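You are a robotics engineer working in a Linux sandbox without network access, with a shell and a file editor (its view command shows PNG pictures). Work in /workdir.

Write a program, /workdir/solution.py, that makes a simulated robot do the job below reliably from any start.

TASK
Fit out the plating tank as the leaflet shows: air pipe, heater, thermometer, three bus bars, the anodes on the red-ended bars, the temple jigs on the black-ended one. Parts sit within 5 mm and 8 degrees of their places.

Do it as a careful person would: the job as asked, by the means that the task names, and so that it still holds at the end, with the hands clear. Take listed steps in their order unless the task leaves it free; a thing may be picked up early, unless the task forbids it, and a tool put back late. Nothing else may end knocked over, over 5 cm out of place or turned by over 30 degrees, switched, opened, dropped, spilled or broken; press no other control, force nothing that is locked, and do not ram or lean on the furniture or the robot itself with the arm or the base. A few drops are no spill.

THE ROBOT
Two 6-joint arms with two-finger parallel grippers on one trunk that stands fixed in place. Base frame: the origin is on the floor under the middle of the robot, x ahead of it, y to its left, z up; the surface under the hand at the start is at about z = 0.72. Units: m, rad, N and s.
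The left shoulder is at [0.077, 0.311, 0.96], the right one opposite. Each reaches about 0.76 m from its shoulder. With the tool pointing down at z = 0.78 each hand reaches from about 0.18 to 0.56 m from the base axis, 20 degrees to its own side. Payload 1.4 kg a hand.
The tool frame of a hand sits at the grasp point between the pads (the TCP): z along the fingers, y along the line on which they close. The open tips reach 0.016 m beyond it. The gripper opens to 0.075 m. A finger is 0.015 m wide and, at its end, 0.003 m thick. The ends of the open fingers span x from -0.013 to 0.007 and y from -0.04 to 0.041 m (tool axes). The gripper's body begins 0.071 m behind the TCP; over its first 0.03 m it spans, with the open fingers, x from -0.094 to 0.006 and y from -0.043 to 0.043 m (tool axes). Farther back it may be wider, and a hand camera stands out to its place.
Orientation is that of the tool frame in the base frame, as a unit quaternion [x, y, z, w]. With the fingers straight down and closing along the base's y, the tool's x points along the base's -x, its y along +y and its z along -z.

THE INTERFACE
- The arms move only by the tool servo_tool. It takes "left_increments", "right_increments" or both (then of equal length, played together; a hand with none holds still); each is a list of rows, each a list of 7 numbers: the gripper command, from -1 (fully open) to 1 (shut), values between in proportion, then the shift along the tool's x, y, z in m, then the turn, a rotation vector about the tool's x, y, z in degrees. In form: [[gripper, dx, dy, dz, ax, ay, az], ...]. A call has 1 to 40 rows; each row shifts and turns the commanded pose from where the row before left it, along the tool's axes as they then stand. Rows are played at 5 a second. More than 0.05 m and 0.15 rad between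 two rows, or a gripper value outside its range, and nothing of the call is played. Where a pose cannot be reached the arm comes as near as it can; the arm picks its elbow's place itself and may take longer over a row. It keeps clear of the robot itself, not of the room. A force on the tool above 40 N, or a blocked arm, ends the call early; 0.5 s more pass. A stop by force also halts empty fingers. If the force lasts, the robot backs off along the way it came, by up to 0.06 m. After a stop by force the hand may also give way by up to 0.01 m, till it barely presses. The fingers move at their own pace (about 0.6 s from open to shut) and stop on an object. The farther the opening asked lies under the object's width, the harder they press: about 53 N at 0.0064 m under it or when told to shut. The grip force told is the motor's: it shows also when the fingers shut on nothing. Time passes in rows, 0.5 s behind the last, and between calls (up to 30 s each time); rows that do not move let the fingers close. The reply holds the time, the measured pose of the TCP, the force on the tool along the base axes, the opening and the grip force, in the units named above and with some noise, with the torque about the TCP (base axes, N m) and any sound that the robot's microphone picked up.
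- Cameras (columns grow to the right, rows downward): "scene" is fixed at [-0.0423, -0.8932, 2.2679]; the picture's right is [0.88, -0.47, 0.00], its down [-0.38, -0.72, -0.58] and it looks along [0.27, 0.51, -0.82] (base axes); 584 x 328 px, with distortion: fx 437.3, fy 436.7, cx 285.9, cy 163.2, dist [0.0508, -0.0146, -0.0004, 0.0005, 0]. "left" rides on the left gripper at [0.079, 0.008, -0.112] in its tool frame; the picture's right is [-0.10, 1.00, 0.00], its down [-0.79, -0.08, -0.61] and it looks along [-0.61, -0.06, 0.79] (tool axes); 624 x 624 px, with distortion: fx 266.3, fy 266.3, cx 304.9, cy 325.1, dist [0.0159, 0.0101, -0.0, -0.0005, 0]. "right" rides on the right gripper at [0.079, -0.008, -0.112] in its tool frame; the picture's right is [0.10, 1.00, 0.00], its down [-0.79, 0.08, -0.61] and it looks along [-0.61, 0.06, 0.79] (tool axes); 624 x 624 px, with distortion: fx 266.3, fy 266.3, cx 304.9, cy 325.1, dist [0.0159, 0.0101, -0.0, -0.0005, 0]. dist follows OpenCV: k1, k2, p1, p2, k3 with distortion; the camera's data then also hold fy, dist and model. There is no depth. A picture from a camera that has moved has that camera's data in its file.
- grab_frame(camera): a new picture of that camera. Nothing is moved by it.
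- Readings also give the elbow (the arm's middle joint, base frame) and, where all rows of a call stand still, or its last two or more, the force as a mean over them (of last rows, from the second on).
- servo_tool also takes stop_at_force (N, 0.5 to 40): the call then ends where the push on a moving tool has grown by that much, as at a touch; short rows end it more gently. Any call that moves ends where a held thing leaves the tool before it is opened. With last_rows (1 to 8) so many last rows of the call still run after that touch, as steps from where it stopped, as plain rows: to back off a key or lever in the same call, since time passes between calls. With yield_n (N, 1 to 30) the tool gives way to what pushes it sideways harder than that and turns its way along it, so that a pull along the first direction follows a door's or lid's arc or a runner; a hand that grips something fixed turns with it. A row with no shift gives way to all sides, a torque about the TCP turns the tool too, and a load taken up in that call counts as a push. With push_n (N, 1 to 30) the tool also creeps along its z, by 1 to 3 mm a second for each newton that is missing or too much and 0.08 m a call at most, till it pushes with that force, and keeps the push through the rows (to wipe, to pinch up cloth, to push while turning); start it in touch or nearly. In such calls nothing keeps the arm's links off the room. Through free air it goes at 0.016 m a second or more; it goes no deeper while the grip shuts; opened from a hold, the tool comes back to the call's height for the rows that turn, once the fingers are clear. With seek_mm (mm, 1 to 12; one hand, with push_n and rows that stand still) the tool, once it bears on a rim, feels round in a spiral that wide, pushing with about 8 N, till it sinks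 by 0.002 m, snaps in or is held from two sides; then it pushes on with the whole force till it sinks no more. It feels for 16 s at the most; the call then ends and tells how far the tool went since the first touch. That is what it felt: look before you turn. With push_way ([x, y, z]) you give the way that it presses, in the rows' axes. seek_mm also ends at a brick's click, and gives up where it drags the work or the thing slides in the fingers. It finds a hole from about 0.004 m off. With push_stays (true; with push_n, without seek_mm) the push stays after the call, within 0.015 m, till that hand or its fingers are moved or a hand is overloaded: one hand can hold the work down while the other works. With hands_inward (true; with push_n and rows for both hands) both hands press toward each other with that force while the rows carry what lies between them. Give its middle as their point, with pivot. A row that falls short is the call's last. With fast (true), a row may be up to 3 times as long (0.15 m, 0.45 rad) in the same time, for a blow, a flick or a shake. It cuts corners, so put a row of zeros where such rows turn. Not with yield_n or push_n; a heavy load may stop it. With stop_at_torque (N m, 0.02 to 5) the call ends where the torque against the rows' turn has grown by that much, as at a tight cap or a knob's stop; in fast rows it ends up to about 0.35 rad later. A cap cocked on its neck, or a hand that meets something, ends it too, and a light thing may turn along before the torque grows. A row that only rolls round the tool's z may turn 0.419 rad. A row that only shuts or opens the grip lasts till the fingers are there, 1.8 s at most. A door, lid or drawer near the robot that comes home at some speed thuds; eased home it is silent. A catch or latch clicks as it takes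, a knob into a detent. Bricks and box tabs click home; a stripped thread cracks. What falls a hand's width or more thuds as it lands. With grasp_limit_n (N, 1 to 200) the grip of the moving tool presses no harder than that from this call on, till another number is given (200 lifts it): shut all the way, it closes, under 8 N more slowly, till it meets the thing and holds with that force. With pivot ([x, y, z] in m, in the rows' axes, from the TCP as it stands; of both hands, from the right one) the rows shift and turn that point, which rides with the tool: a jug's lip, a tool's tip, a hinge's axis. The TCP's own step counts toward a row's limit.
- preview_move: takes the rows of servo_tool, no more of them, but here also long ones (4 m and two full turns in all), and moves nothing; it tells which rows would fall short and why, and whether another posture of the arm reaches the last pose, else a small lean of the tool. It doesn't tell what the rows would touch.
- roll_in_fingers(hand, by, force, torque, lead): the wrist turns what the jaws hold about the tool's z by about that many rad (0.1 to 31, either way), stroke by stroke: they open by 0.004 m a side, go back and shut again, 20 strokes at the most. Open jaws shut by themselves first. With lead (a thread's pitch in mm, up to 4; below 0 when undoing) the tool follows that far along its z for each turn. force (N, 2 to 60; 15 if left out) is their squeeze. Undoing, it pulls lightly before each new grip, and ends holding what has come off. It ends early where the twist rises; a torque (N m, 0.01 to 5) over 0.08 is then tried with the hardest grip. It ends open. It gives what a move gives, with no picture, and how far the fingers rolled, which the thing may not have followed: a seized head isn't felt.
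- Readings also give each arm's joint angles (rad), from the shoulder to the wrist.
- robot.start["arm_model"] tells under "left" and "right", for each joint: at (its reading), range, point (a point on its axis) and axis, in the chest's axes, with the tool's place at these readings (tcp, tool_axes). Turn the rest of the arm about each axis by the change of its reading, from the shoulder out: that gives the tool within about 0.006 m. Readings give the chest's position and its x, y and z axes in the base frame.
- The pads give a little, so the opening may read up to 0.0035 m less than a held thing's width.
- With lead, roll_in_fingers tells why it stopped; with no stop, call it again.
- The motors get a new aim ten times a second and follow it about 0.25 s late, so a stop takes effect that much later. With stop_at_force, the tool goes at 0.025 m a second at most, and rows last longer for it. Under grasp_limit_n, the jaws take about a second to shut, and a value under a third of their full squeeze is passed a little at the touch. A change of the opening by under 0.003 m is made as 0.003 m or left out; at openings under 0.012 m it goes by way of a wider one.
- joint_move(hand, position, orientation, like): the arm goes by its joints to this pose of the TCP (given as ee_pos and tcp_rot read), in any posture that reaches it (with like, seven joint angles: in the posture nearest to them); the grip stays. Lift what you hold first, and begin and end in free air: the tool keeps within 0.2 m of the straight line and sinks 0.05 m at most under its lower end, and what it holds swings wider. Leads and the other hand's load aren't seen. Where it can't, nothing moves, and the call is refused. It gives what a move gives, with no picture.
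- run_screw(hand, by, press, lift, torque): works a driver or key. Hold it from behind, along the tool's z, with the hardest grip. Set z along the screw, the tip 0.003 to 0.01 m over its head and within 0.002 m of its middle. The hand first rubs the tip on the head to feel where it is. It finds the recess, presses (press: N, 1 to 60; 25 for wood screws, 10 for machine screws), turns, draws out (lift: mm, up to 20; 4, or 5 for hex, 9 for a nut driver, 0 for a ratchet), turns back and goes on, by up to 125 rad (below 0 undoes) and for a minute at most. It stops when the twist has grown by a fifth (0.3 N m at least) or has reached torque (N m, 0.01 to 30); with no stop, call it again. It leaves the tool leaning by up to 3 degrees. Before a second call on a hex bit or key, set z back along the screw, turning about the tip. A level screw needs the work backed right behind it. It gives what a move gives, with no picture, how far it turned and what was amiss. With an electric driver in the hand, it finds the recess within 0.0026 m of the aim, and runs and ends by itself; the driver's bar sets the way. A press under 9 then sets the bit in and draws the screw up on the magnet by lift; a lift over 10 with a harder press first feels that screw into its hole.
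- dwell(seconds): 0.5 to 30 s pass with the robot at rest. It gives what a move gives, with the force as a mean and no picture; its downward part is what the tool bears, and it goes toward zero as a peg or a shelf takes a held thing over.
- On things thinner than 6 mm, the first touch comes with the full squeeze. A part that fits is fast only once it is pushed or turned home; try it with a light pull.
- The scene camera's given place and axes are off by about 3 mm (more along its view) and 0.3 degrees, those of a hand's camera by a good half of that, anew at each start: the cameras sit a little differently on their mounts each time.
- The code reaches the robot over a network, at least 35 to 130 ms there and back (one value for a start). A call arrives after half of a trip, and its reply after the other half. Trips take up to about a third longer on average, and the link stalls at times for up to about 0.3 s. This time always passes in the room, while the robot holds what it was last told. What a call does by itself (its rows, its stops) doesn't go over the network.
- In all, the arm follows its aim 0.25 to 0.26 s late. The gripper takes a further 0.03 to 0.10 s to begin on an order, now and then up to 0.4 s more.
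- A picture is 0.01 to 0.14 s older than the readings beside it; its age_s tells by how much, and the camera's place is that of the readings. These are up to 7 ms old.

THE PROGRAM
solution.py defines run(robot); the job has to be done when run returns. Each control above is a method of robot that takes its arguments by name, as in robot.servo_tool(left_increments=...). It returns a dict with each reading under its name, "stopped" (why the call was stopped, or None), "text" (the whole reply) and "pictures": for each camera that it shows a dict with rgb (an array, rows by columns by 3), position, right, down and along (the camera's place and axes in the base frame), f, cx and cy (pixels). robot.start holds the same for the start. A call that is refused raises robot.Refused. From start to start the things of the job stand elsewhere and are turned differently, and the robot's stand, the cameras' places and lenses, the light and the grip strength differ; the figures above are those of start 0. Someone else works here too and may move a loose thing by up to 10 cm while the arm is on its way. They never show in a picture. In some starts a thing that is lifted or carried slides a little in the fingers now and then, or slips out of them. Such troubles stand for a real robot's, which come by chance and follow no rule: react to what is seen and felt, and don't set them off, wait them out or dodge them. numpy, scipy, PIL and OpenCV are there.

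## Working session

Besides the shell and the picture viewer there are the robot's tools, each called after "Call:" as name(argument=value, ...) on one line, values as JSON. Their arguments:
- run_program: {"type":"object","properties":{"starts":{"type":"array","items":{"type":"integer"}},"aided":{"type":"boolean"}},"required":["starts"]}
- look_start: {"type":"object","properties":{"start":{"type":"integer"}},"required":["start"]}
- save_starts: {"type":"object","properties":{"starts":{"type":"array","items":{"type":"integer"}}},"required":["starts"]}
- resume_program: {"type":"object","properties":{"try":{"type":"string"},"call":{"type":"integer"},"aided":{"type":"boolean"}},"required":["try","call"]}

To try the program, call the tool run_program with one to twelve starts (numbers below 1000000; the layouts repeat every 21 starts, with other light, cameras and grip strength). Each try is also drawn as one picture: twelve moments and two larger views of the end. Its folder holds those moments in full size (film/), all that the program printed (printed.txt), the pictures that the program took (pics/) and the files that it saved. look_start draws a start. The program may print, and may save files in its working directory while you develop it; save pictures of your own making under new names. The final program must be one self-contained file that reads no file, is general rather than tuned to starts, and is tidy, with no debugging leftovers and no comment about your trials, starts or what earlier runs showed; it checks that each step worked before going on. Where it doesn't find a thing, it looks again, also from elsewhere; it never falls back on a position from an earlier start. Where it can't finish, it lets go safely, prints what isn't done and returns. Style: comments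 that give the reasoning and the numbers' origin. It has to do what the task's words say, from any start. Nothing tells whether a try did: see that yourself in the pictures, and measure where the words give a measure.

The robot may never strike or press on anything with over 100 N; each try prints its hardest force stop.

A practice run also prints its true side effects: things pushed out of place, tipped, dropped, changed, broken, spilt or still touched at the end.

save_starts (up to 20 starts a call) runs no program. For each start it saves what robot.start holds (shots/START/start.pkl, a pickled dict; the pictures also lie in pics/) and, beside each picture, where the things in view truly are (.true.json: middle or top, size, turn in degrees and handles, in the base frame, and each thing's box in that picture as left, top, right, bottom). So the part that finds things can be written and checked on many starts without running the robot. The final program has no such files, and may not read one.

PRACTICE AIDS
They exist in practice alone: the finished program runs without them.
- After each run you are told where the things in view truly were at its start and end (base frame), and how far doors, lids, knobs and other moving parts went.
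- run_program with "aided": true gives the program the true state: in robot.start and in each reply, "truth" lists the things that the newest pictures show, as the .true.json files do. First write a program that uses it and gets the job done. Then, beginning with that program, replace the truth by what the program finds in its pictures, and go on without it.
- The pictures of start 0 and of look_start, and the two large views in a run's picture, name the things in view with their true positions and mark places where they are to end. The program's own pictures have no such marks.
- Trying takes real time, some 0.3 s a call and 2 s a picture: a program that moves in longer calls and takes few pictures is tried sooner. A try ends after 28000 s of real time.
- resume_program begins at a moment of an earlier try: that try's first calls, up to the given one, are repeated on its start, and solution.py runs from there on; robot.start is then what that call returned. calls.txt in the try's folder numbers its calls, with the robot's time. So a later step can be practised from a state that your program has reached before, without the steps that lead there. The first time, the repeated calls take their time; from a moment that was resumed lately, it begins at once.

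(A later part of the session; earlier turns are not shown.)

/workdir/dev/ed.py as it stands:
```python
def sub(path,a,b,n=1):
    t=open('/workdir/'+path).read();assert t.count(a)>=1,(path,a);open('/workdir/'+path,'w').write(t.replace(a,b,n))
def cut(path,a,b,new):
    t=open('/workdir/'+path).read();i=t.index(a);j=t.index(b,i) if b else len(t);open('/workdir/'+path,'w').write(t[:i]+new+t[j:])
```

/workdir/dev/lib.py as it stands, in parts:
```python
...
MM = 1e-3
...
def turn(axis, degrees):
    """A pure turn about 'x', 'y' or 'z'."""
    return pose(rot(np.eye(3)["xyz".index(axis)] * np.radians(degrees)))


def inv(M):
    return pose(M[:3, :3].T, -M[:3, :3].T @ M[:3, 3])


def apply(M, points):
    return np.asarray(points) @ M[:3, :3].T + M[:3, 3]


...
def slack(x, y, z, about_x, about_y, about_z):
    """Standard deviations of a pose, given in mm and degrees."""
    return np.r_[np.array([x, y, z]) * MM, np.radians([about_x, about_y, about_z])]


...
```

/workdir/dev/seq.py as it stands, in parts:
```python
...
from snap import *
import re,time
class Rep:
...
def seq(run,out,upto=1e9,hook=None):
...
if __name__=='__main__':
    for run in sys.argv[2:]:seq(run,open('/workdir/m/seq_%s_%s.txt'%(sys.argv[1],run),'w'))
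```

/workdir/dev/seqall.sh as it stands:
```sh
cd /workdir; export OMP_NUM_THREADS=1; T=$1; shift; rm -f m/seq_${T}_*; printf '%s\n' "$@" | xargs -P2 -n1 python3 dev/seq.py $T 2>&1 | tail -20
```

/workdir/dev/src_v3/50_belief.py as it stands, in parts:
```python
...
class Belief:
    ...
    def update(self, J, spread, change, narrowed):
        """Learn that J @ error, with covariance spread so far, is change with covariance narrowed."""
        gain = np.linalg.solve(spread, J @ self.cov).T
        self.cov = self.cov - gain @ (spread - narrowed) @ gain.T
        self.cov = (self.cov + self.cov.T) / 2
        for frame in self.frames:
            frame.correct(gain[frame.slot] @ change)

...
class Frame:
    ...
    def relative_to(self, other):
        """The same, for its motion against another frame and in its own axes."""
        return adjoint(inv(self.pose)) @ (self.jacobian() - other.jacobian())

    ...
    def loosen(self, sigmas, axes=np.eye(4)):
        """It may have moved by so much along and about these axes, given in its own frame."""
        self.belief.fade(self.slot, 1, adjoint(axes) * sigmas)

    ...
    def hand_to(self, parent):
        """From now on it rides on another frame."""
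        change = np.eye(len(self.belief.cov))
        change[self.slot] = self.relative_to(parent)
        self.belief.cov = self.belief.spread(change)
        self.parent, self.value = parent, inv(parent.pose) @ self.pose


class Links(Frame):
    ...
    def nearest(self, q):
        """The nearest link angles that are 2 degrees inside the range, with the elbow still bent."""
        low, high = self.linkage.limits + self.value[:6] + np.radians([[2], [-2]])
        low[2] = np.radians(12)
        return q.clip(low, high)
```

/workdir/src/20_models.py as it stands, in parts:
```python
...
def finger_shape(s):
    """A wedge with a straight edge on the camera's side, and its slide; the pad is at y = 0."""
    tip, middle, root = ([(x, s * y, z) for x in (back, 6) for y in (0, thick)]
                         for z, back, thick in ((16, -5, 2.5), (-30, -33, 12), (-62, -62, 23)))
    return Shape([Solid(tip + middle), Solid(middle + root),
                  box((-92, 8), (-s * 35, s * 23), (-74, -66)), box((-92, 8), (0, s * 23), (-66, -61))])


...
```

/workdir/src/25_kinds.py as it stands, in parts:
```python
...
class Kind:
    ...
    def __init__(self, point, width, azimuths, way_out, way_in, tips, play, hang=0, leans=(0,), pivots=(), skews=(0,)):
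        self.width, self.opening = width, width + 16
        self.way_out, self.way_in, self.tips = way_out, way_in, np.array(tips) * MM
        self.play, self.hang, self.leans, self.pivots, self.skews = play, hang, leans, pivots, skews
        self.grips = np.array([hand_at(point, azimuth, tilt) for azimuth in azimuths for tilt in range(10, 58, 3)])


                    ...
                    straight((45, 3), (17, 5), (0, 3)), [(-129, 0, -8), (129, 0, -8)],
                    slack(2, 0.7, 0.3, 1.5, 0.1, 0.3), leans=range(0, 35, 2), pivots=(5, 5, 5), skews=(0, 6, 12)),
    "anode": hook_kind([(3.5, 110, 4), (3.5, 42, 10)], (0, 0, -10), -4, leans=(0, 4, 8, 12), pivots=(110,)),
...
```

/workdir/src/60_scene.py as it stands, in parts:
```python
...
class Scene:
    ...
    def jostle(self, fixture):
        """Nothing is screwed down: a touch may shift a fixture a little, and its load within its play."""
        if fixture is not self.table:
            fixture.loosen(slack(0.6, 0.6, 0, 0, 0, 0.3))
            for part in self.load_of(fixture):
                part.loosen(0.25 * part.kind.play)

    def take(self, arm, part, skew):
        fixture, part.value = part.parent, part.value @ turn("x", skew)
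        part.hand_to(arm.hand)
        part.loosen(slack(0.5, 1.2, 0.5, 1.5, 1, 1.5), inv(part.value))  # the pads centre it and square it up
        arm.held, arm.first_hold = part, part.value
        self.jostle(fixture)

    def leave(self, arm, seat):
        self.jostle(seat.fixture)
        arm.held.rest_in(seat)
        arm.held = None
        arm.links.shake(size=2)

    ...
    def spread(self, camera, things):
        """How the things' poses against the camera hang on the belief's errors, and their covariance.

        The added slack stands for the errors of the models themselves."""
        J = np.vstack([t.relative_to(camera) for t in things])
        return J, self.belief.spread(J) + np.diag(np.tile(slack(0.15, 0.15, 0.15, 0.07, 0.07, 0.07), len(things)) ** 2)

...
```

View /workdir/v/a.png

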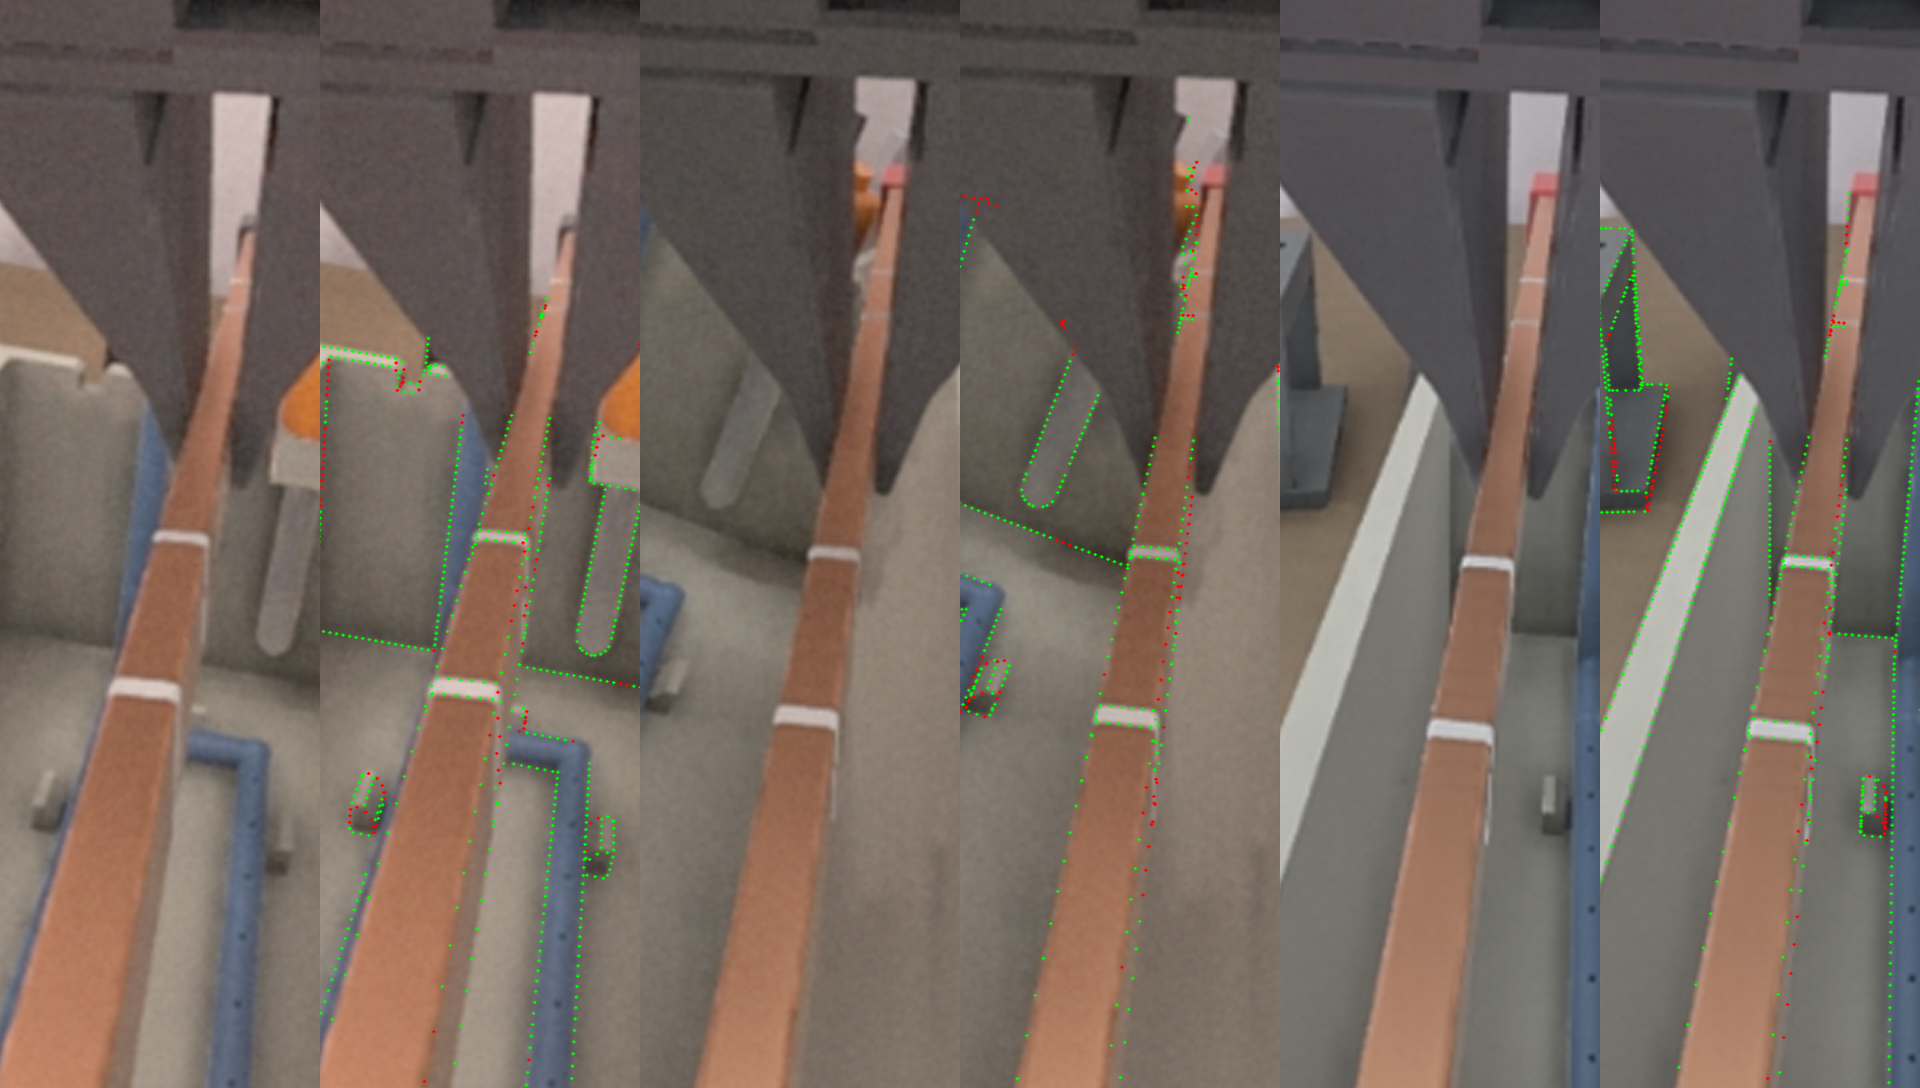

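```bash
cd /workdir && python3 - <<'P'
import sys;sys.path.insert(0,'dev')
from ed import *
sub('src/20_models.py','''its slide; the pad is at y = 0."""
    tip, middle, root = ([(x, s * y, z) for x in (back, 6) for y in (0, thick)]
                         for z, back, thick in ((16, -5, 2.5),''','''its slide. The pad stands out to y = 0."""
    tip, middle, root = ([(x, s * y, z) for x in (back, 6) for y in (1.2, thick)]
                         for z, back, thick in ((16, -5, 3),''')
sub('src/20_models.py','(0, s * 23), (-66, -61)','(s * 1.2, s * 23), (-66, -61)')
sub('src/25_kinds.py','slack(2, 0.7, 0.3, 1.5, 0.1, 0.3)','slack(2, 0.7, 0.3, 0.6, 0.1, 0.3)')
sub('src/25_kinds.py','self.width, self.opening = width, width + 16','self.point, self.width, self.opening = np.array(point) * MM, width, width + 16')
cut('src/60_scene.py','    def take(self','    def leave','''    def take(self, arm, part, skew):
        """The closing pads square a part up and centre it. That also tells where the camera sits on the hand."""
        fixture, part.value = part.parent, part.value @ turn("x", skew)
        part.hand_to(arm.hand)
        part.loosen(slack(0.5, 3, 0.5, 1.5, 1, 1.5), inv(part.value))
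        across, point = part.value[1, :3], part.kind.point
        J = np.r_[across, np.cross(point, across)][None] @ part.relative_to(arm.hand)
        self.belief.update(J, self.belief.spread(J), -apply(part.value, point)[1:2], (0.3 * MM) ** 2)
        arm.held, arm.first_hold = part, part.value
        self.jostle(fixture)

''')
sub('src/50_belief.py','''        low, high = self.linkage.limits + self.value[:6] + np.radians([[2], [-2]])
        low[2] = np.radians(12)
        return q.clip(low, high)''','''        q = q + max(0, np.radians(12) - q[2]) * np.array([0, -0.5, 1, -0.5, 0, 0])  # this keeps the hand's place
        return q.clip(*self.linkage.limits + self.value[:6] + np.radians([[2], [-2]]))''')
sub('dev/seq.py',"seq(run,open('/workdir/m/seq_%s_%s.txt'%(sys.argv[1],run),'w'))","seq(run,open('/workdir/m/seq_%s_%s.txt'%(sys.argv[1],run),'w'),float(os.environ.get('UPTO',1e9)))")
sub('dev/seq.py','import re,time','import re,time,os')
P
bash dev/build.sh; time UPTO=600 bash dev/seqall.sh c 018_start{0,2,4,5,7,8,10,12}; python3 dev/seqstat.py c | grep -v -E "^(anode|jig)"; cat m/seq_c_* | awk '$3=="bus_bar" && $4=="held" && $5=="tank" && $6>10 && $6<30 {printf "%s/%s sup %s e %s %s %s t %s y %s | ", $1,$2,$9,$10,$11,$12,$13,$14; if(++k%3==0)print ""}'
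```

```text
air_pipe     held  tank n 42 sup 0.78 mean [ 0.1 -0.5 -0.2  0.   0.1] sd [0.5 0.4 0.3 0.4 0.4] max [1.2 1.2 1.  0.9 1.1]
air_pipe     rest  tank n  8 sup 0.72 mean [-0.2  0.2  0.  -0.2  0.2] sd [0.5 0.7 0.1 0.3 0.4] max [0.9 1.5 0.1 0.9 0.8]
bus_bar      held  tank n104 sup 0.75 mean [-0.4  0.1  0.2  0.6 -0.1] sd [0.9 0.5 0.6 2.3 0.4] max [2.9 1.6 2.2 8.8 0.9]
bus_bar      rest  tank n 35 sup 0.79 mean [ 0.1 -0.   0.7  1.  -0.1] sd [1.5 0.5 1.3 3.6 0.4] max [ 4.   0.8  5.3 12.9  0.9]
heater       held  tank n 43 sup 0.76 mean [-0.  -0.2  0.1 -0.2  0.2] sd [0.4 0.6 0.3 0.5 0.4] max [1.  1.3 0.7 0.9 1.4]
heater       rest  tank n  8 sup 0.71 mean [ 0.4  0.4 -0.  -0.5  0.5] sd [0.6 0.4 0.1 0.2 1.4] max [1.4 1.1 0.2 0.8 3.2]
thermometer  held  tank n 40 sup 0.70 mean [0.1 0.1 1.6 0.3 0.1] sd [0.4 0.6 0.3 0.5 0.6] max [1.1 1.2 2.2 1.1 1.9]
thermometer  rest  tank n  8 sup 0.67 mean [-0.4  0.5  1.6 -0.4 -0.1] sd [0.4 0.4 0.1 0.2 1.1] max [0.9 1.2 1.8 0.8 1.8]
run n part state where z ok N sup eu ev ez etilt eyaw moved turned
0 325 bus_bar held away -98 1 223 0.83 -0.1 1.6 0.2 0.4 -0.7 0.9 5.8
0 404 bus_bar held tank 56 1 223 0.75 -2.9 0.7 -0.1 0.1 -0.6 0.1 0.1
0 472 bus_bar held away -55 1 230 0.76 -1.8 1.1 0.1 0.7 0.1 1.2 3.8
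10 311 bus_bar held away -67 1 258 0.79 -0.2 2.3 0.8 -1.7 0.4 12.1 2.1
10 575 bus_bar rest tank -0 1 361 0.71 1.9 0.0 0.5 -0.6 -0.0 2.7 0.7
12 238 thermometer held away 68 1 141 0.64 -0.1 1.8 1.1 1.3 -4.9 14.0 2.2
12 515 bus_bar held tank -0 1 240 0.80 0.6 0.5 1.2 8.4 0.3 0.5 3.6
12 525 bus_bar held tank 37 1 282 0.74 -0.6 1.3 0.9 7.9 -0.2 1.0 5.7
2 357 bus_bar rest tank -0 1 332 0.73 2.1 -0.3 0.2 -0.1 -0.3 2.8 0.1
2 385 bus_bar held away -98 1 211 0.86 -1.2 0.4 -0.2 1.2 0.3 0.6 3.6
4 300 bus_bar held away -98 1 230 0.81 0.4 0.9 0.5 0.7 0.5 1.5 4.1
4 419 bus_bar rest tank -0 1 353 0.85 0.7 0.3 0.2 -0.1 -0.7 2.8 0.2
4 447 bus_bar held away -98 1 231 0.82 1.6 1.1 -0.3 0.2 0.2 0.8 3.2
4 491 bus_bar rest tank -0 1 359 0.76 -0.2 0.6 0.3 -0.0 -0.5 2.6 0.3
5 339 bus_bar rest tank -0 1 359 0.75 -4.0 0.8 5.3 12.9 0.1 2.0 2.0
5 347 bus_bar rest tank -0 1 378 0.73 -2.9 0.8 5.3 12.4 0.0 1.1 0.5
5 350 bus_bar rest tank 2 1 364 0.77 3.8 0.6 3.3 9.3 0.1 7.0 3.3
5 361 bus_bar rest tank 2 1 341 0.66 3.3 0.4 2.9 8.7 0.2 0.7 0.6
5 388 bus_bar held tank 46 1 210 0.72 2.6 -0.3 1.5 5.0 0.2 0.0 0.2
5 486 bus_bar rest tank -0 1 350 0.83 -2.7 -0.5 0.2 -0.1 0.4 0.8 0.0
7 302 bus_bar held away -99 1 225 0.82 -0.7 1.4 0.5 0.9 -0.4 0.9 4.1
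8 350 bus_bar rest tank -0 1 358 0.77 -0.5 0.2 0.2 -0.1 -0.1 2.6 0.2
0/351 sup 0.71 e -0.6 0.5 0.1 t 0.1 y 0.2 | 0/419 sup 0.78 e -1.8 0.7 -0.2 t 0.4 y 0.0 | 0/490 sup 0.63 e -1.0 1.1 0.7 t -0.7 y 0.4 | 
10/419 sup 0.68 e 0.2 -0.4 0.3 t 0.2 y -0.1 | 10/489 sup 0.79 e -0.9 -0.4 0.2 t 0.0 y -0.2 | 10/558 sup 0.67 e -0.1 -0.4 -1.3 t 0.9 y 0.0 | 
12/435 sup 0.71 e -0.1 -0.1 0.1 t 0.2 y 0.1 | 12/471 sup 0.74 e -0.1 -0.2 -0.0 t -0.0 y 0.1 | 12/543 sup 0.75 e -0.4 1.1 0.3 t 8.8 y -0.0 | 
2/340 sup 0.77 e -0.3 -0.5 0.7 t -0.4 y -0.2 | 2/421 sup 0.80 e -0.4 0.1 -0.3 t -0.5 y -0.4 | 2/492 sup 0.79 e -0.6 0.3 -0.3 t 0.9 y -0.2 | 
4/328 sup 0.75 e 0.8 0.3 0.7 t 0.0 y -0.8 | 4/401 sup 0.82 e -0.6 0.7 0.5 t -0.4 y -0.9 | 4/474 sup 0.77 e -0.4 0.5 -0.3 t -0.5 y -0.6 | 
5/322 sup 0.74 e -0.3 -0.1 0.6 t -0.9 y -0.6 | 5/396 sup 0.70 e 1.5 -0.3 1.3 t 5.1 y -0.6 | 5/469 sup 0.78 e -1.1 -0.7 0.6 t -0.3 y -0.0 | 
5/543 sup 0.79 e -1.2 -0.9 -0.5 t -0.2 y 0.0 | 7/329 sup 0.77 e 0.3 -0.5 0.6 t -0.5 y -0.2 | 7/399 sup 0.72 e -0.6 -0.0 0.4 t 0.2 y -0.4 | 
7/469 sup 0.71 e -1.7 0.1 0.6 t -1.4 y -0.7 | 8/333 sup 0.79 e -0.9 0.4 0.7 t 1.7 y 0.5 | 8/406 sup 0.76 e -0.5 0.4 -0.1 t -0.8 y -0.1 | 
8/474 sup 0.72 e -0.3 0.5 0.1 t -1.0 y 0.6 | 
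real	3m50.278s
user	7m25.126s
sys	0m6.043s
```

```bash
cd /workdir && wc -l src/*.py dev/*.py && cat dev/build.sh && cat src/10_geometry.py src/20_models.py src/25_kinds.py
```

```text
   221 src/10_geometry.py
   126 src/20_models.py
    53 src/25_kinds.py
   227 src/30_vision.py
    72 src/40_linkage.py
   171 src/50_belief.py
   161 src/55_arm.py
   319 src/60_scene.py
    93 src/70_planner.py
   316 src/80_job.py
    70 dev/ba.py
     4 dev/ed.py
    39 dev/explore1.py
    72 dev/explore2.py
    37 dev/explore3.py
    10 dev/j2.py
    18 dev/joints.py
    29 dev/jt.py
    43 dev/kin.py
    17 dev/layouts.py
  1777 dev/lib.py
     7 dev/listing.py
    13 dev/listing2.py
    69 dev/models.py
    15 dev/rec.py
    23 dev/replay.py
    69 dev/seq.py
    11 dev/seqstat.py
    11 dev/show.py
    36 dev/snap.py
    13 dev/t1.py
    11 dev/t10.py
    21 dev/t11.py
    23 dev/t12.py
    34 dev/t13.py
     6 dev/t14.py
     7 dev/t15.py
     6 dev/t16.py
    35 dev/t17.py
    34 dev/t18.py
    40 dev/t19.py
    15 dev/t2.py
    42 dev/t20.py
    42 dev/t21.py
    28 dev/t22.py
    25 dev/t23.py
    10 dev/t24.py
     9 dev/t25.py
    13 dev/t26.py
    15 dev/t27.py
    22 dev/t28.py
    14 dev/t3.py
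    14 dev/t30.py
    10 dev/t31.py
    30 dev/t32.py
    13 dev/t33.py
    12 dev/t34.py
    11 dev/t35.py
    14 dev/t36.py
     9 dev/t37.py
    32 dev/t4.py
     7 dev/t5.py
    20 dev/t6.py
    39 dev/t7.py
    15 dev/t8.py
    33 dev/t9.py
    12 dev/truth.py
     5 dev/txt.py
    17 dev/viz.py
    29 dev/x_id.py
    24 dev/x_id2.py
    40 dev/x_id3.py
    20 dev/x_joint.py
    45 dev/x_joint2.py
     4 dev/x_run.py
    10 dev/x_survey.py
    69 dev/x_trace.py
    15 dev/zoom.py
  5143 total
cd /workdir; python3 - "$@" <<'P'
import glob,sys
parts=[open(f).read().strip('\n') for f in sorted(glob.glob('src/*.py'))]
open('dev/lib.py','w').write('\n\n\n'.join(parts)+'\n')
extra=[open(f).read() for f in sys.argv[1:] if f!='final']
if sys.argv[1:]: open('solution.py','w').write('\n\n\n'.join(parts+extra)+'\n')
P
import collections
import contextlib
import functools
import itertools

import cv2
import numpy as np
from scipy.linalg import block_diag
from scipy.spatial import ConvexHull, cKDTree
from scipy.spatial.transform import Rotation

MM = 1e-3
TABLE = 0.72


# ---------------------------------------------------------------- rigid poses

def pose(R=np.eye(3), p=(0, 0, 0)):
    M = np.eye(4)
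    M[:3, :3], M[:3, 3] = R, p
    return M


def shift(x=0.0, y=0.0, z=0.0):
    """A pure shift, in millimetres."""
    return pose(p=np.array([x, y, z]) * MM)


def rot(vector):
    return cv2.Rodrigues(np.asarray(vector, float))[0]


def rotvec(R):
    return Rotation.from_matrix(R[:3, :3]).as_rotvec()


def turn(axis, degrees):
    """A pure turn about 'x', 'y' or 'z'."""
    return pose(rot(np.eye(3)["xyz".index(axis)] * np.radians(degrees)))


def inv(M):
    return pose(M[:3, :3].T, -M[:3, :3].T @ M[:3, 3])


def apply(M, points):
    return np.asarray(points) @ M[:3, :3].T + M[:3, 3]


def unit(v):
    return v / np.maximum(np.linalg.norm(v, axis=-1, keepdims=True), 1e-12)


def screw(x):
    """The pose reached by the small motion x = (shift, turn); for one motion or many."""
    v, w = x[..., :3], x[..., 3:]
    M = np.zeros(x.shape[:-1] + (4, 4))
    M[..., :3, :3], M[..., 3, 3] = Rotation.from_rotvec(w).as_matrix(), 1
    M[..., :3, 3] = v + np.cross(w, v / 2 + np.cross(w, v) / 6)
    return M


def adjoint(M):
    """The matrix that takes a small motion from M's own frame to the frame outside."""
    A = np.kron(np.eye(2), M[:3, :3])
    A[:3, 3:] = np.cross(M[:3, 3], M[:3, :3].T).T
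    return A


def between(A, B, share):
    """The pose that share of the straight way from A to B."""
    D = inv(A) @ B
    return A @ pose(rot(share * rotvec(D)), share * D[:3, 3])


def slack(x, y, z, about_x, about_y, about_z):
    """Standard deviations of a pose, given in mm and degrees."""
    return np.r_[np.array([x, y, z]) * MM, np.radians([about_x, about_y, about_z])]


def angle_between(A, B):
    return np.degrees(np.linalg.norm(rotvec(A[:3, :3].T @ B[:3, :3])))


def distance(A, B):
    return np.linalg.norm(A[:3, 3] - B[:3, 3])


def yaw_of(M):
    return np.degrees(np.arctan2(M[1, 0], M[0, 0]))


def on_table(x, y, yaw):
    return pose(p=(x, y, TABLE)) @ turn("z", yaw)


# --------------------------------------------------------------------- shapes

class Solid:
    """The convex hull of some points (mm), with sample points along its edges.

    A sample is (point, tangent, radius, two face normals). Its radius is zero on a
    crease; on a cylinder it is the signed way from the axis out to the outline."""

    def __init__(self, points, creases=True):
        self.corners = np.array(points, float) * MM
        planes = ConvexHull(self.corners).equations
        first = [i for i, p in enumerate(planes) if (planes[:i, :3] @ p[:3] < 1 - 1e-7).all()]
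        self.planes = planes[first]
        self.samples = []
        if creases:
            on = np.abs(self.corners @ self.planes[:, :3].T + self.planes[:, 3]) < 1e-7
            for i, j in itertools.combinations(range(len(on)), 2):
                faces = self.planes[on[i] & on[j], :3]
                if len(faces) == 2:
                    self.samples += line(points[i], points[j], 0, *faces)


def line(a, b, radius=0, n1=(0, 0, 0), n2=(0, 0, 0), step=2.5):
    a, b = np.array(a, float), np.array(b, float)
    count = max(1, int(np.linalg.norm(b - a) / step + 0.37))
    return [np.r_[(a + (b - a) * (k + 0.5) / count) * MM, unit(b - a), radius * MM, n1, n2]
            for k in range(count)]


def spokes(axis, count):
    e1 = unit(np.cross(axis, np.eye(3)[np.argmin(np.abs(axis) + [0, 0.01, 0.02])]))
    t = np.arange(count)[:, None] * 2 * np.pi / count
    return np.cos(t) * e1 + np.sin(t) * np.cross(axis, e1)


def circle(centre, radius, axis=(0, 0, 1)):
    return [np.r_[(np.array(centre) + radius * e) * MM, np.cross(axis, e), np.zeros(7)]
            for e in spokes(np.array(axis, float), max(10, int(2.6 * radius + 0.37)))]


def ball(centre, radius):
    """Outline samples of a sphere: from any side, some of them make up its lower half."""
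    return [np.r_[np.array(centre) * MM, unit(e + [0, 0, rise]), radius * MM, np.zeros(6)]
            for rise in (-0.8, 0, 0.8) for e in spokes(np.array([0, 0, 1.0]), 6)]


def box(x, y, z, creases=True):
    return Solid(list(itertools.product(x, y, z)), creases)


def prism(x, outline, creases=True):
    """An outline in (y, z), drawn out from x[0] to x[1]."""
    return Solid([(a, y, z) for a in x for y, z in outline], creases)


def rod(a, b, radius, rims=""):
    a, b = np.array(a, float), np.array(b, float)
    axis = unit(b - a)
    solid = Solid([end + radius * e for end in (a, b) for e in spokes(axis, 10)], False)
    solid.samples = line(a, b, radius) + line(a, b, -radius)
    if "a" in rims:
        solid.samples += circle(a, radius, -axis)
    if "b" in rims:
        solid.samples += circle(b, radius, axis)
    return solid


class Shape:
    """A union of solids, plus marks: edge samples that belong to no solid."""

    def __init__(self, solids, marks=()):
        self.solids = solids
        self.planes = np.tile([0, 0, 1.0, -1e3], (len(solids), 12, 1))
        for row, solid in zip(self.planes, solids):
            row[:len(solid.planes)] = solid.planes
        self.centres = np.array([s.corners.mean(0) for s in solids])
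        self.radii = np.array([np.linalg.norm(s.corners - c, axis=1).max()
                               for s, c in zip(solids, self.centres)])
        self.corners = np.vstack([s.corners for s in solids])
        samples = np.array([x for s in solids for x in s.samples] + list(marks)).reshape(-1, 13)
        # A seam between two flush solids is no edge. Of the four quadrants round
        # a true edge, one (convex) or three (concave) are filled.
        p, n1, n2 = samples[:, :3], samples[:, 7:10], samples[:, 10:]
        a, b = unit(n1 - n2), unit(n1 + n2)
        side1 = unit(n1 - n2 * (n1 * n2).sum(1, keepdims=True)) - 0.3 * n2
        side2 = unit(n2 - n1 * (n1 * n2).sum(1, keepdims=True)) - 0.3 * n1
        filled = sum((self.depth(p + 0.2 * MM * d) < 0).astype(int) for d in (side1, side2, b))
        self.samples = samples[(filled % 2 == 0) | ~a.any(1), :7]
        self.probes = np.vstack([samples[::2, [0, 1, 2, 6]], np.c_[self.corners, 0 * self.corners[:, 0]]])
        self.low, self.high = self.corners.min(0), self.corners.max(0)
        self.centre, self.size = (self.low + self.high) / 2, np.linalg.norm(self.high - self.low) / 2

    def depth(self, points):
        """A lower bound of each point's distance from the shape; below zero inside."""
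        planes = self.planes.transpose(1, 0, 2).reshape(-1, 4)
        d = planes[:, :3] @ points.T + planes[:, 3:]
        return d.reshape(12, len(self.solids), len(points)).max(0).min(0)

    def hides(self, eye, points, grow=-0.25 * MM):
        """Which of the points this shape hides from the eye (all in its own frame)."""
        rays, to = points - eye, self.centres - eye
        t = np.clip(rays @ to.T / (rays * rays).sum(1, keepdims=True), 0, 1)
        miss = (to * to).sum(1) - 2 * t * (rays @ to.T) + t * t * (rays * rays).sum(1, keepdims=True)
        i, s = np.nonzero(miss < (self.radii + abs(grow)) ** 2)
        slope = np.einsum("nfk,nk->nf", self.planes[s, :, :3], rays[i])
        t = -(self.planes[..., :3] @ eye + self.planes[..., 3] - grow)[s] / np.where(slope == 0, 1e-12, slope)
        enter = np.where(slope < 0, t, 0).max(1)
        leave = np.where(slope >= 0, t, 1).min(1)
        hidden = np.zeros(len(points), bool)
        hidden[i[np.maximum(enter, 0) < np.minimum(leave, 1)]] = True
        return hidden


def clearance(these, those, enough=20 * MM):
    """The narrowest gap between two lists of (shape, pose), counted up to enough."""
    least = enough
    for (a, A), (b, B) in itertools.product(these, those):
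        if np.linalg.norm(apply(A, a.centre) - apply(B, b.centre)) > a.size + b.size + least:
            continue
        for probe, solid, M in ((a, b, inv(B) @ A), (b, a, inv(A) @ B)):
            points, radius = apply(M, probe.probes[:, :3]), np.abs(probe.probes[:, 3])
            near = np.maximum(solid.low - points, points - solid.high).max(1) < least + radius
            if near.any():
                least = min(least, (solid.depth(points[near]) - radius[near]).min())
    return least
# --------------------------------------------------------- models of the things
#
# All sizes are in mm. They were measured by fitting these very models to hand-camera
# pictures from many sides, and are good to about 0.3 mm. In every thing's own frame x
# runs along its long side to the robot's right, y away from the robot and z up.

def both(low, high):
    """A range and its mirror image."""
    return (low, high), (-low, -high)


def tank_shape():
    """Walls with three chamfered notches at each end, two sockets, six studs on the floor."""
    solids, marks = [box((-125, 125), (-75, 75), (0, 7.8))], []
    for s in (-1, 1):
        end = (s * 125, s * 133)
        solids += [box((-125, 125), (s * 75, s * 83), (0, 118)), box(end, (-83, 83), (0, 110)),
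                   box((s * 99, s * 125), (15, 36.8), (102, 118))]
        for t in (-1, 1):
            for outline in ([(3.6, 110), (3.6, 116), (5.6, 118), (42.4, 118), (44.4, 116), (44.4, 110)],
                            [(51.6, 110), (51.6, 116), (53.6, 118), (83, 118), (83, 110)]):
                solids.append(prism(end, [(t * y, z) for y, z in outline]))
        marks += circle((s * 111, 26, 118), 6.7 if s < 0 else 3.4)
        stud = [(0, 7.8), (0, 12.8), (3.5, 17.7), (7, 17.7), (7, 7.8)]
        solids += [prism((x - 6, x + 6), [(s * (30.3 + a), z) for a, z in stud]) for x in (-50, 50)]
        solids.append(Solid([(s * (86.2 + a), y, z) for y in (-8, 8) for a, z in stud]))
    return Shape(solids, marks)


def stand_shape(half_length):
    """Two rails, as thick as a bus bar, on four posts."""
    post = half_length - 7.5
    solids = [box((-half_length, half_length), (-59.7, 59.7), (0, 11.5))]
    for y in (-35, 35):
        solids.append(box((-post, post), (y - 3, y + 3), (102.4, 117.5)))
        solids += [box(x, (y - 7.7, y + 7.7), (11.5, 119.7)) for x in both(post, half_length - 0.2)]
    return Shape(solids)


def holder_shape():
    solids = [box((-54.8, 54.8), (-29.8, 29.8), (0, 11.6)), box((-47.3, 47.3), (-15.8, 15.8), (82.1, 103.7))]
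    return Shape(solids + [box(x, (-15.8, 15.8), (11.6, 103.7)) for x in both(47.3, 54.8)])


def rest_shape():
    solids = [box((-104, 104), (-43.7, 43.7), (0, 4.6))]
    for x in both(96, 104):
        solids.append(box(x, (-43.7, 43.7), (4.6, 12.3)))
        solids += [box(x, y, (12.3, 17.9)) for y in both(5.4, 24.6) + both(35.4, 43.7)]
    return Shape(solids)


def hook(strap):
    """Tab, bridge, strap and chamfered lip. The origin is where the bridge rests on a bar."""
    x = (-8.9, 8.9)
    return [box(x, (-2.8, 2.8), (3, 27.8)), box(x, (-6.9, 6.9), (0, 3)), box(x, (4, 6.9), (-strap, 0)),
            prism(x, [(-4, 0), (-6.9, 0), (-6.9, -13.6), (-4, -8.8)])]


def upright(low, high, radius, rims="", x=0, y=0):
    return rod((x, y, low), (x, y, high), radius, rims)


def pipe_shape():
    """A flat loop, its origin under the middle, and a riser with a collar."""
    runs = [(-80, 24, 80, 24), (-108, -24, 80, -24), (-80, -24, -80, 24), (80, -24, 80, 24)]
    riser = [(5.1, 118.8, 4.9, ""), (118.8, 142, 7.9, "ab"), (142, 154.3, 3.5, "b")]
    return Shape([rod((a, b, 5.1), (c, d, 5.1), 4.9) for a, b, c, d in runs]
                 + [upright(*piece, x=-108, y=-24) for piece in riser])


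def bar_shape(hook_place=None):
    """A flat bar with end caps. Two white rings, 25 mm apart, mark each hook's place."""
    solids = [box((-136, 136), (-2.9, 2.9), (-7.7, 7.7))]
    solids += [box(x, (-5.6, 5.6), (-9.3, 9.3)) for x in both(136, 159.3)]
    ring, marks = [(-3.1, -7.7), (-3.1, 7.9), (3.1, 7.9), (3.1, -7.7)], []
    for s, edge in itertools.product((-1, 1), (-13.5, -11.5, 11.5, 13.5) if hook_place else ()):
        for a, b, step in zip(ring, ring[1:], (4, 1, 4)):
            marks += line((s * hook_place + edge, *a), (s * hook_place + edge, *b), step=step)
    return Shape(solids, marks)


def finger_shape(s):
    """A wedge with a straight edge on the camera's side, and its slide. The pad stands out to y = 0."""
    tip, middle, root = ([(x, s * y, z) for x in (back, 6) for y in (1.2, thick)]
                         for z, back, thick in ((16, -5, 3), (-30, -33, 12), (-62, -62, 23)))
    return Shape([Solid(tip + middle), Solid(middle + root),
                  box((-92, 8), (-s * 35, s * 23), (-74, -66)), box((-92, 8), (s * 1.2, s * 23), (-66, -61))])


TANK = tank_shape()
ANODE_STAND = stand_shape(82)
JIG_STAND = stand_shape(74)
HOLDER = holder_shape()
BAR_REST = rest_shape()
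PIPE = pipe_shape()
HEATER = Shape([upright(0, 29.6, 11.9, "ab"), upright(29.6, 36, 6.9, "b"), upright(-80, 0, 5.9)],
               ball((0, 0, -80), 5.9))
THERMOMETER = Shape([upright(0, 14, 7.8, "a"), upright(14, 27.8, 13.3, "ab"), upright(-83.3, 0, 2.7)],
                    ball((0, 0, -83.3), 2.7))
BAR, RED_BAR, BLACK_BAR = bar_shape(), bar_shape(50), bar_shape(60)
ANODE = Shape(hook(46) + [box((-24.8, 24.8), (6.9, 11.9), (-93.8, -24))])
JIG = Shape(hook(93.6) + [box((-52, 52), (6.9, 8.9), (z - 2, z + 2)) for z in (-40, -56, -72, -88)])

# The hand, in the tool frame: fingers, body with motor and wrist, camera on its stick.
FINGERS = finger_shape(1), finger_shape(-1)
PALM = Shape([box((-94, 9), (-44, 44), (-90, -71)), rod((-44, 0, -90), (-44, 0, -200), 31)])
CAMERA = Shape([rod((-15, 0, -125), (79, 0, -118), 12), box((66, 99), (-21, 21), (-135, -104))])
LIMB = Shape([rod((-20, 0, 0), (280, 0, 0), 38)])  # upper arm or forearm

# The furniture, in the base frame: the table, the leaflet on its bench at the back, and
# the shelf that carries the robot's arms.
FURNITURE = Shape([box((280, 950), (-750, 600), (680, 720)), box((685, 950), (-320, 180), (720, 845)),
                   Solid([(x, y, z) for y in (-290, 150) for x, z in ((690, 840), (950, 840), (885, 1110))]),
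                   box((-50, 165), (-430, 430), (850, 895))])


def hand_shapes(tool, opening):
    return [(PALM, tool), (FINGERS[0], tool @ shift(y=opening / 2)), (FINGERS[1], tool @ shift(y=-opening / 2))]


def hand_at(point, azimuth, tilt):
    """The tool at a point (mm), its fingers leaning from straight down toward the azimuth.

    The fingers close level, and the camera is on the side that they point away from."""
    return shift(*point) @ turn("z", azimuth) @ turn("y", 180 - tilt)
# ------------------------------------------------- how each part is handled

class Kind:
    """Lengths are in mm, in the part's own frame.

    The pads close on width at point, from one of the azimuths. way_out leads from the
    seat up into free air and way_in back down. Their rows are (u, v, height, step): a
    place to stop at and the length of the steps that lead there. u counts away from the
    fixture's middle. tips are the points that have to be right on the way. Let go, the
    part tilts by hang and has so much play in its seat. Where the reach is short, it may
    lean toward the robot by one of the leans, about a point pivots[n] below it at stop n.
    Where room is short, the pads may tip it toward the robot by one of the skews as they close."""

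    def __init__(self, point, width, azimuths, way_out, way_in, tips, play, hang=0, leans=(0,), pivots=(), skews=(0,)):
        self.point, self.width, self.opening = np.array(point) * MM, width, width + 16
        self.way_out, self.way_in, self.tips = way_out, way_in, np.array(tips) * MM
        self.play, self.hang, self.leans, self.pivots, self.skews = play, hang, leans, pivots, skews
        self.grips = np.array([hand_at(point, azimuth, tilt) for azimuth in azimuths for tilt in range(10, 58, 3)])


def straight(*stops):
    return [(0, 0, height, step) for height, step in stops]


def rod_kind(width):
    """Heater and thermometer reach 86 mm into holes with under a millimetre to spare."""
    return Kind((0, 0, 21), width, range(0, 360, 10), straight((0, 0), (9, 3), (96, 8)),
                straight((108, 3), (93, 3), (76, 2.5), (0, 8)), [(0, 0, -85)], slack(0.5, 0.5, 0.3, 1, 1, 0.1))


def hook_kind(way_down, tip, hang, inward=0, **leaning):
    """A hook passes its bar a little behind its seat, so that strap and plate clear it,
    and is drawn in before its lip, which is 14 mm long, gets there."""
    return Kind((0, 0, 21.5), 17.8, (90,), [(0, 0, 0, 0), (0, 0, 16, 4), (-inward, 3, 26, 5), (-inward, 3, 106, 12)],
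                [(-inward, *stop) for stop in way_down] + [(0, 0.5, 22, 5), (0, 0, 0, 3)],
                [tip], slack(2, 0.6, 0.3, 1.3, 0.3, 1), hang, **leaning)


KINDS = {
    "air pipe": Kind((-108, -24, 130), 15.8, range(0, 360, 10), straight((0, 0), (25, 8)),
                     straight((125, 4), (60, 12), (20, 8), (0, 3)), [(-80, -24, 0), (80, 24, 0)],
                     slack(1.2, 1.2, 0.3, 0.7, 0.3, 0.8)),
    "heater": rod_kind(23.8),
    "thermometer": rod_kind(26.6),
    # The far bar lies beyond the reach of an upright hand. Leaning, it still finds its
    # notches by their chamfers, and it rights itself when let go.
    "bus bar": Kind((0, 0, 6), 5.8, (0, 180), straight((0, 0), (12, 4), (45, 12)),
                    straight((45, 3), (17, 5), (0, 3)), [(-129, 0, -8), (129, 0, -8)],
                    slack(2, 0.7, 0.3, 0.6, 0.1, 0.3), leans=range(0, 35, 2), pivots=(5, 5, 5), skews=(0, 6, 12)),
    "anode": hook_kind([(3.5, 110, 4), (3.5, 42, 10)], (0, 0, -10), -4, leans=(0, 4, 8, 12), pivots=(110,)),
    # A jig's wires would graze the heater's head or the dial: it comes down 10 mm farther in.
    "jig": hook_kind([(2, 114, 3), (2, 102, 3), (2, 86, 3), (1.5, 44, 10)], (0, 5, -50), -2.2, inward=10),
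}
```

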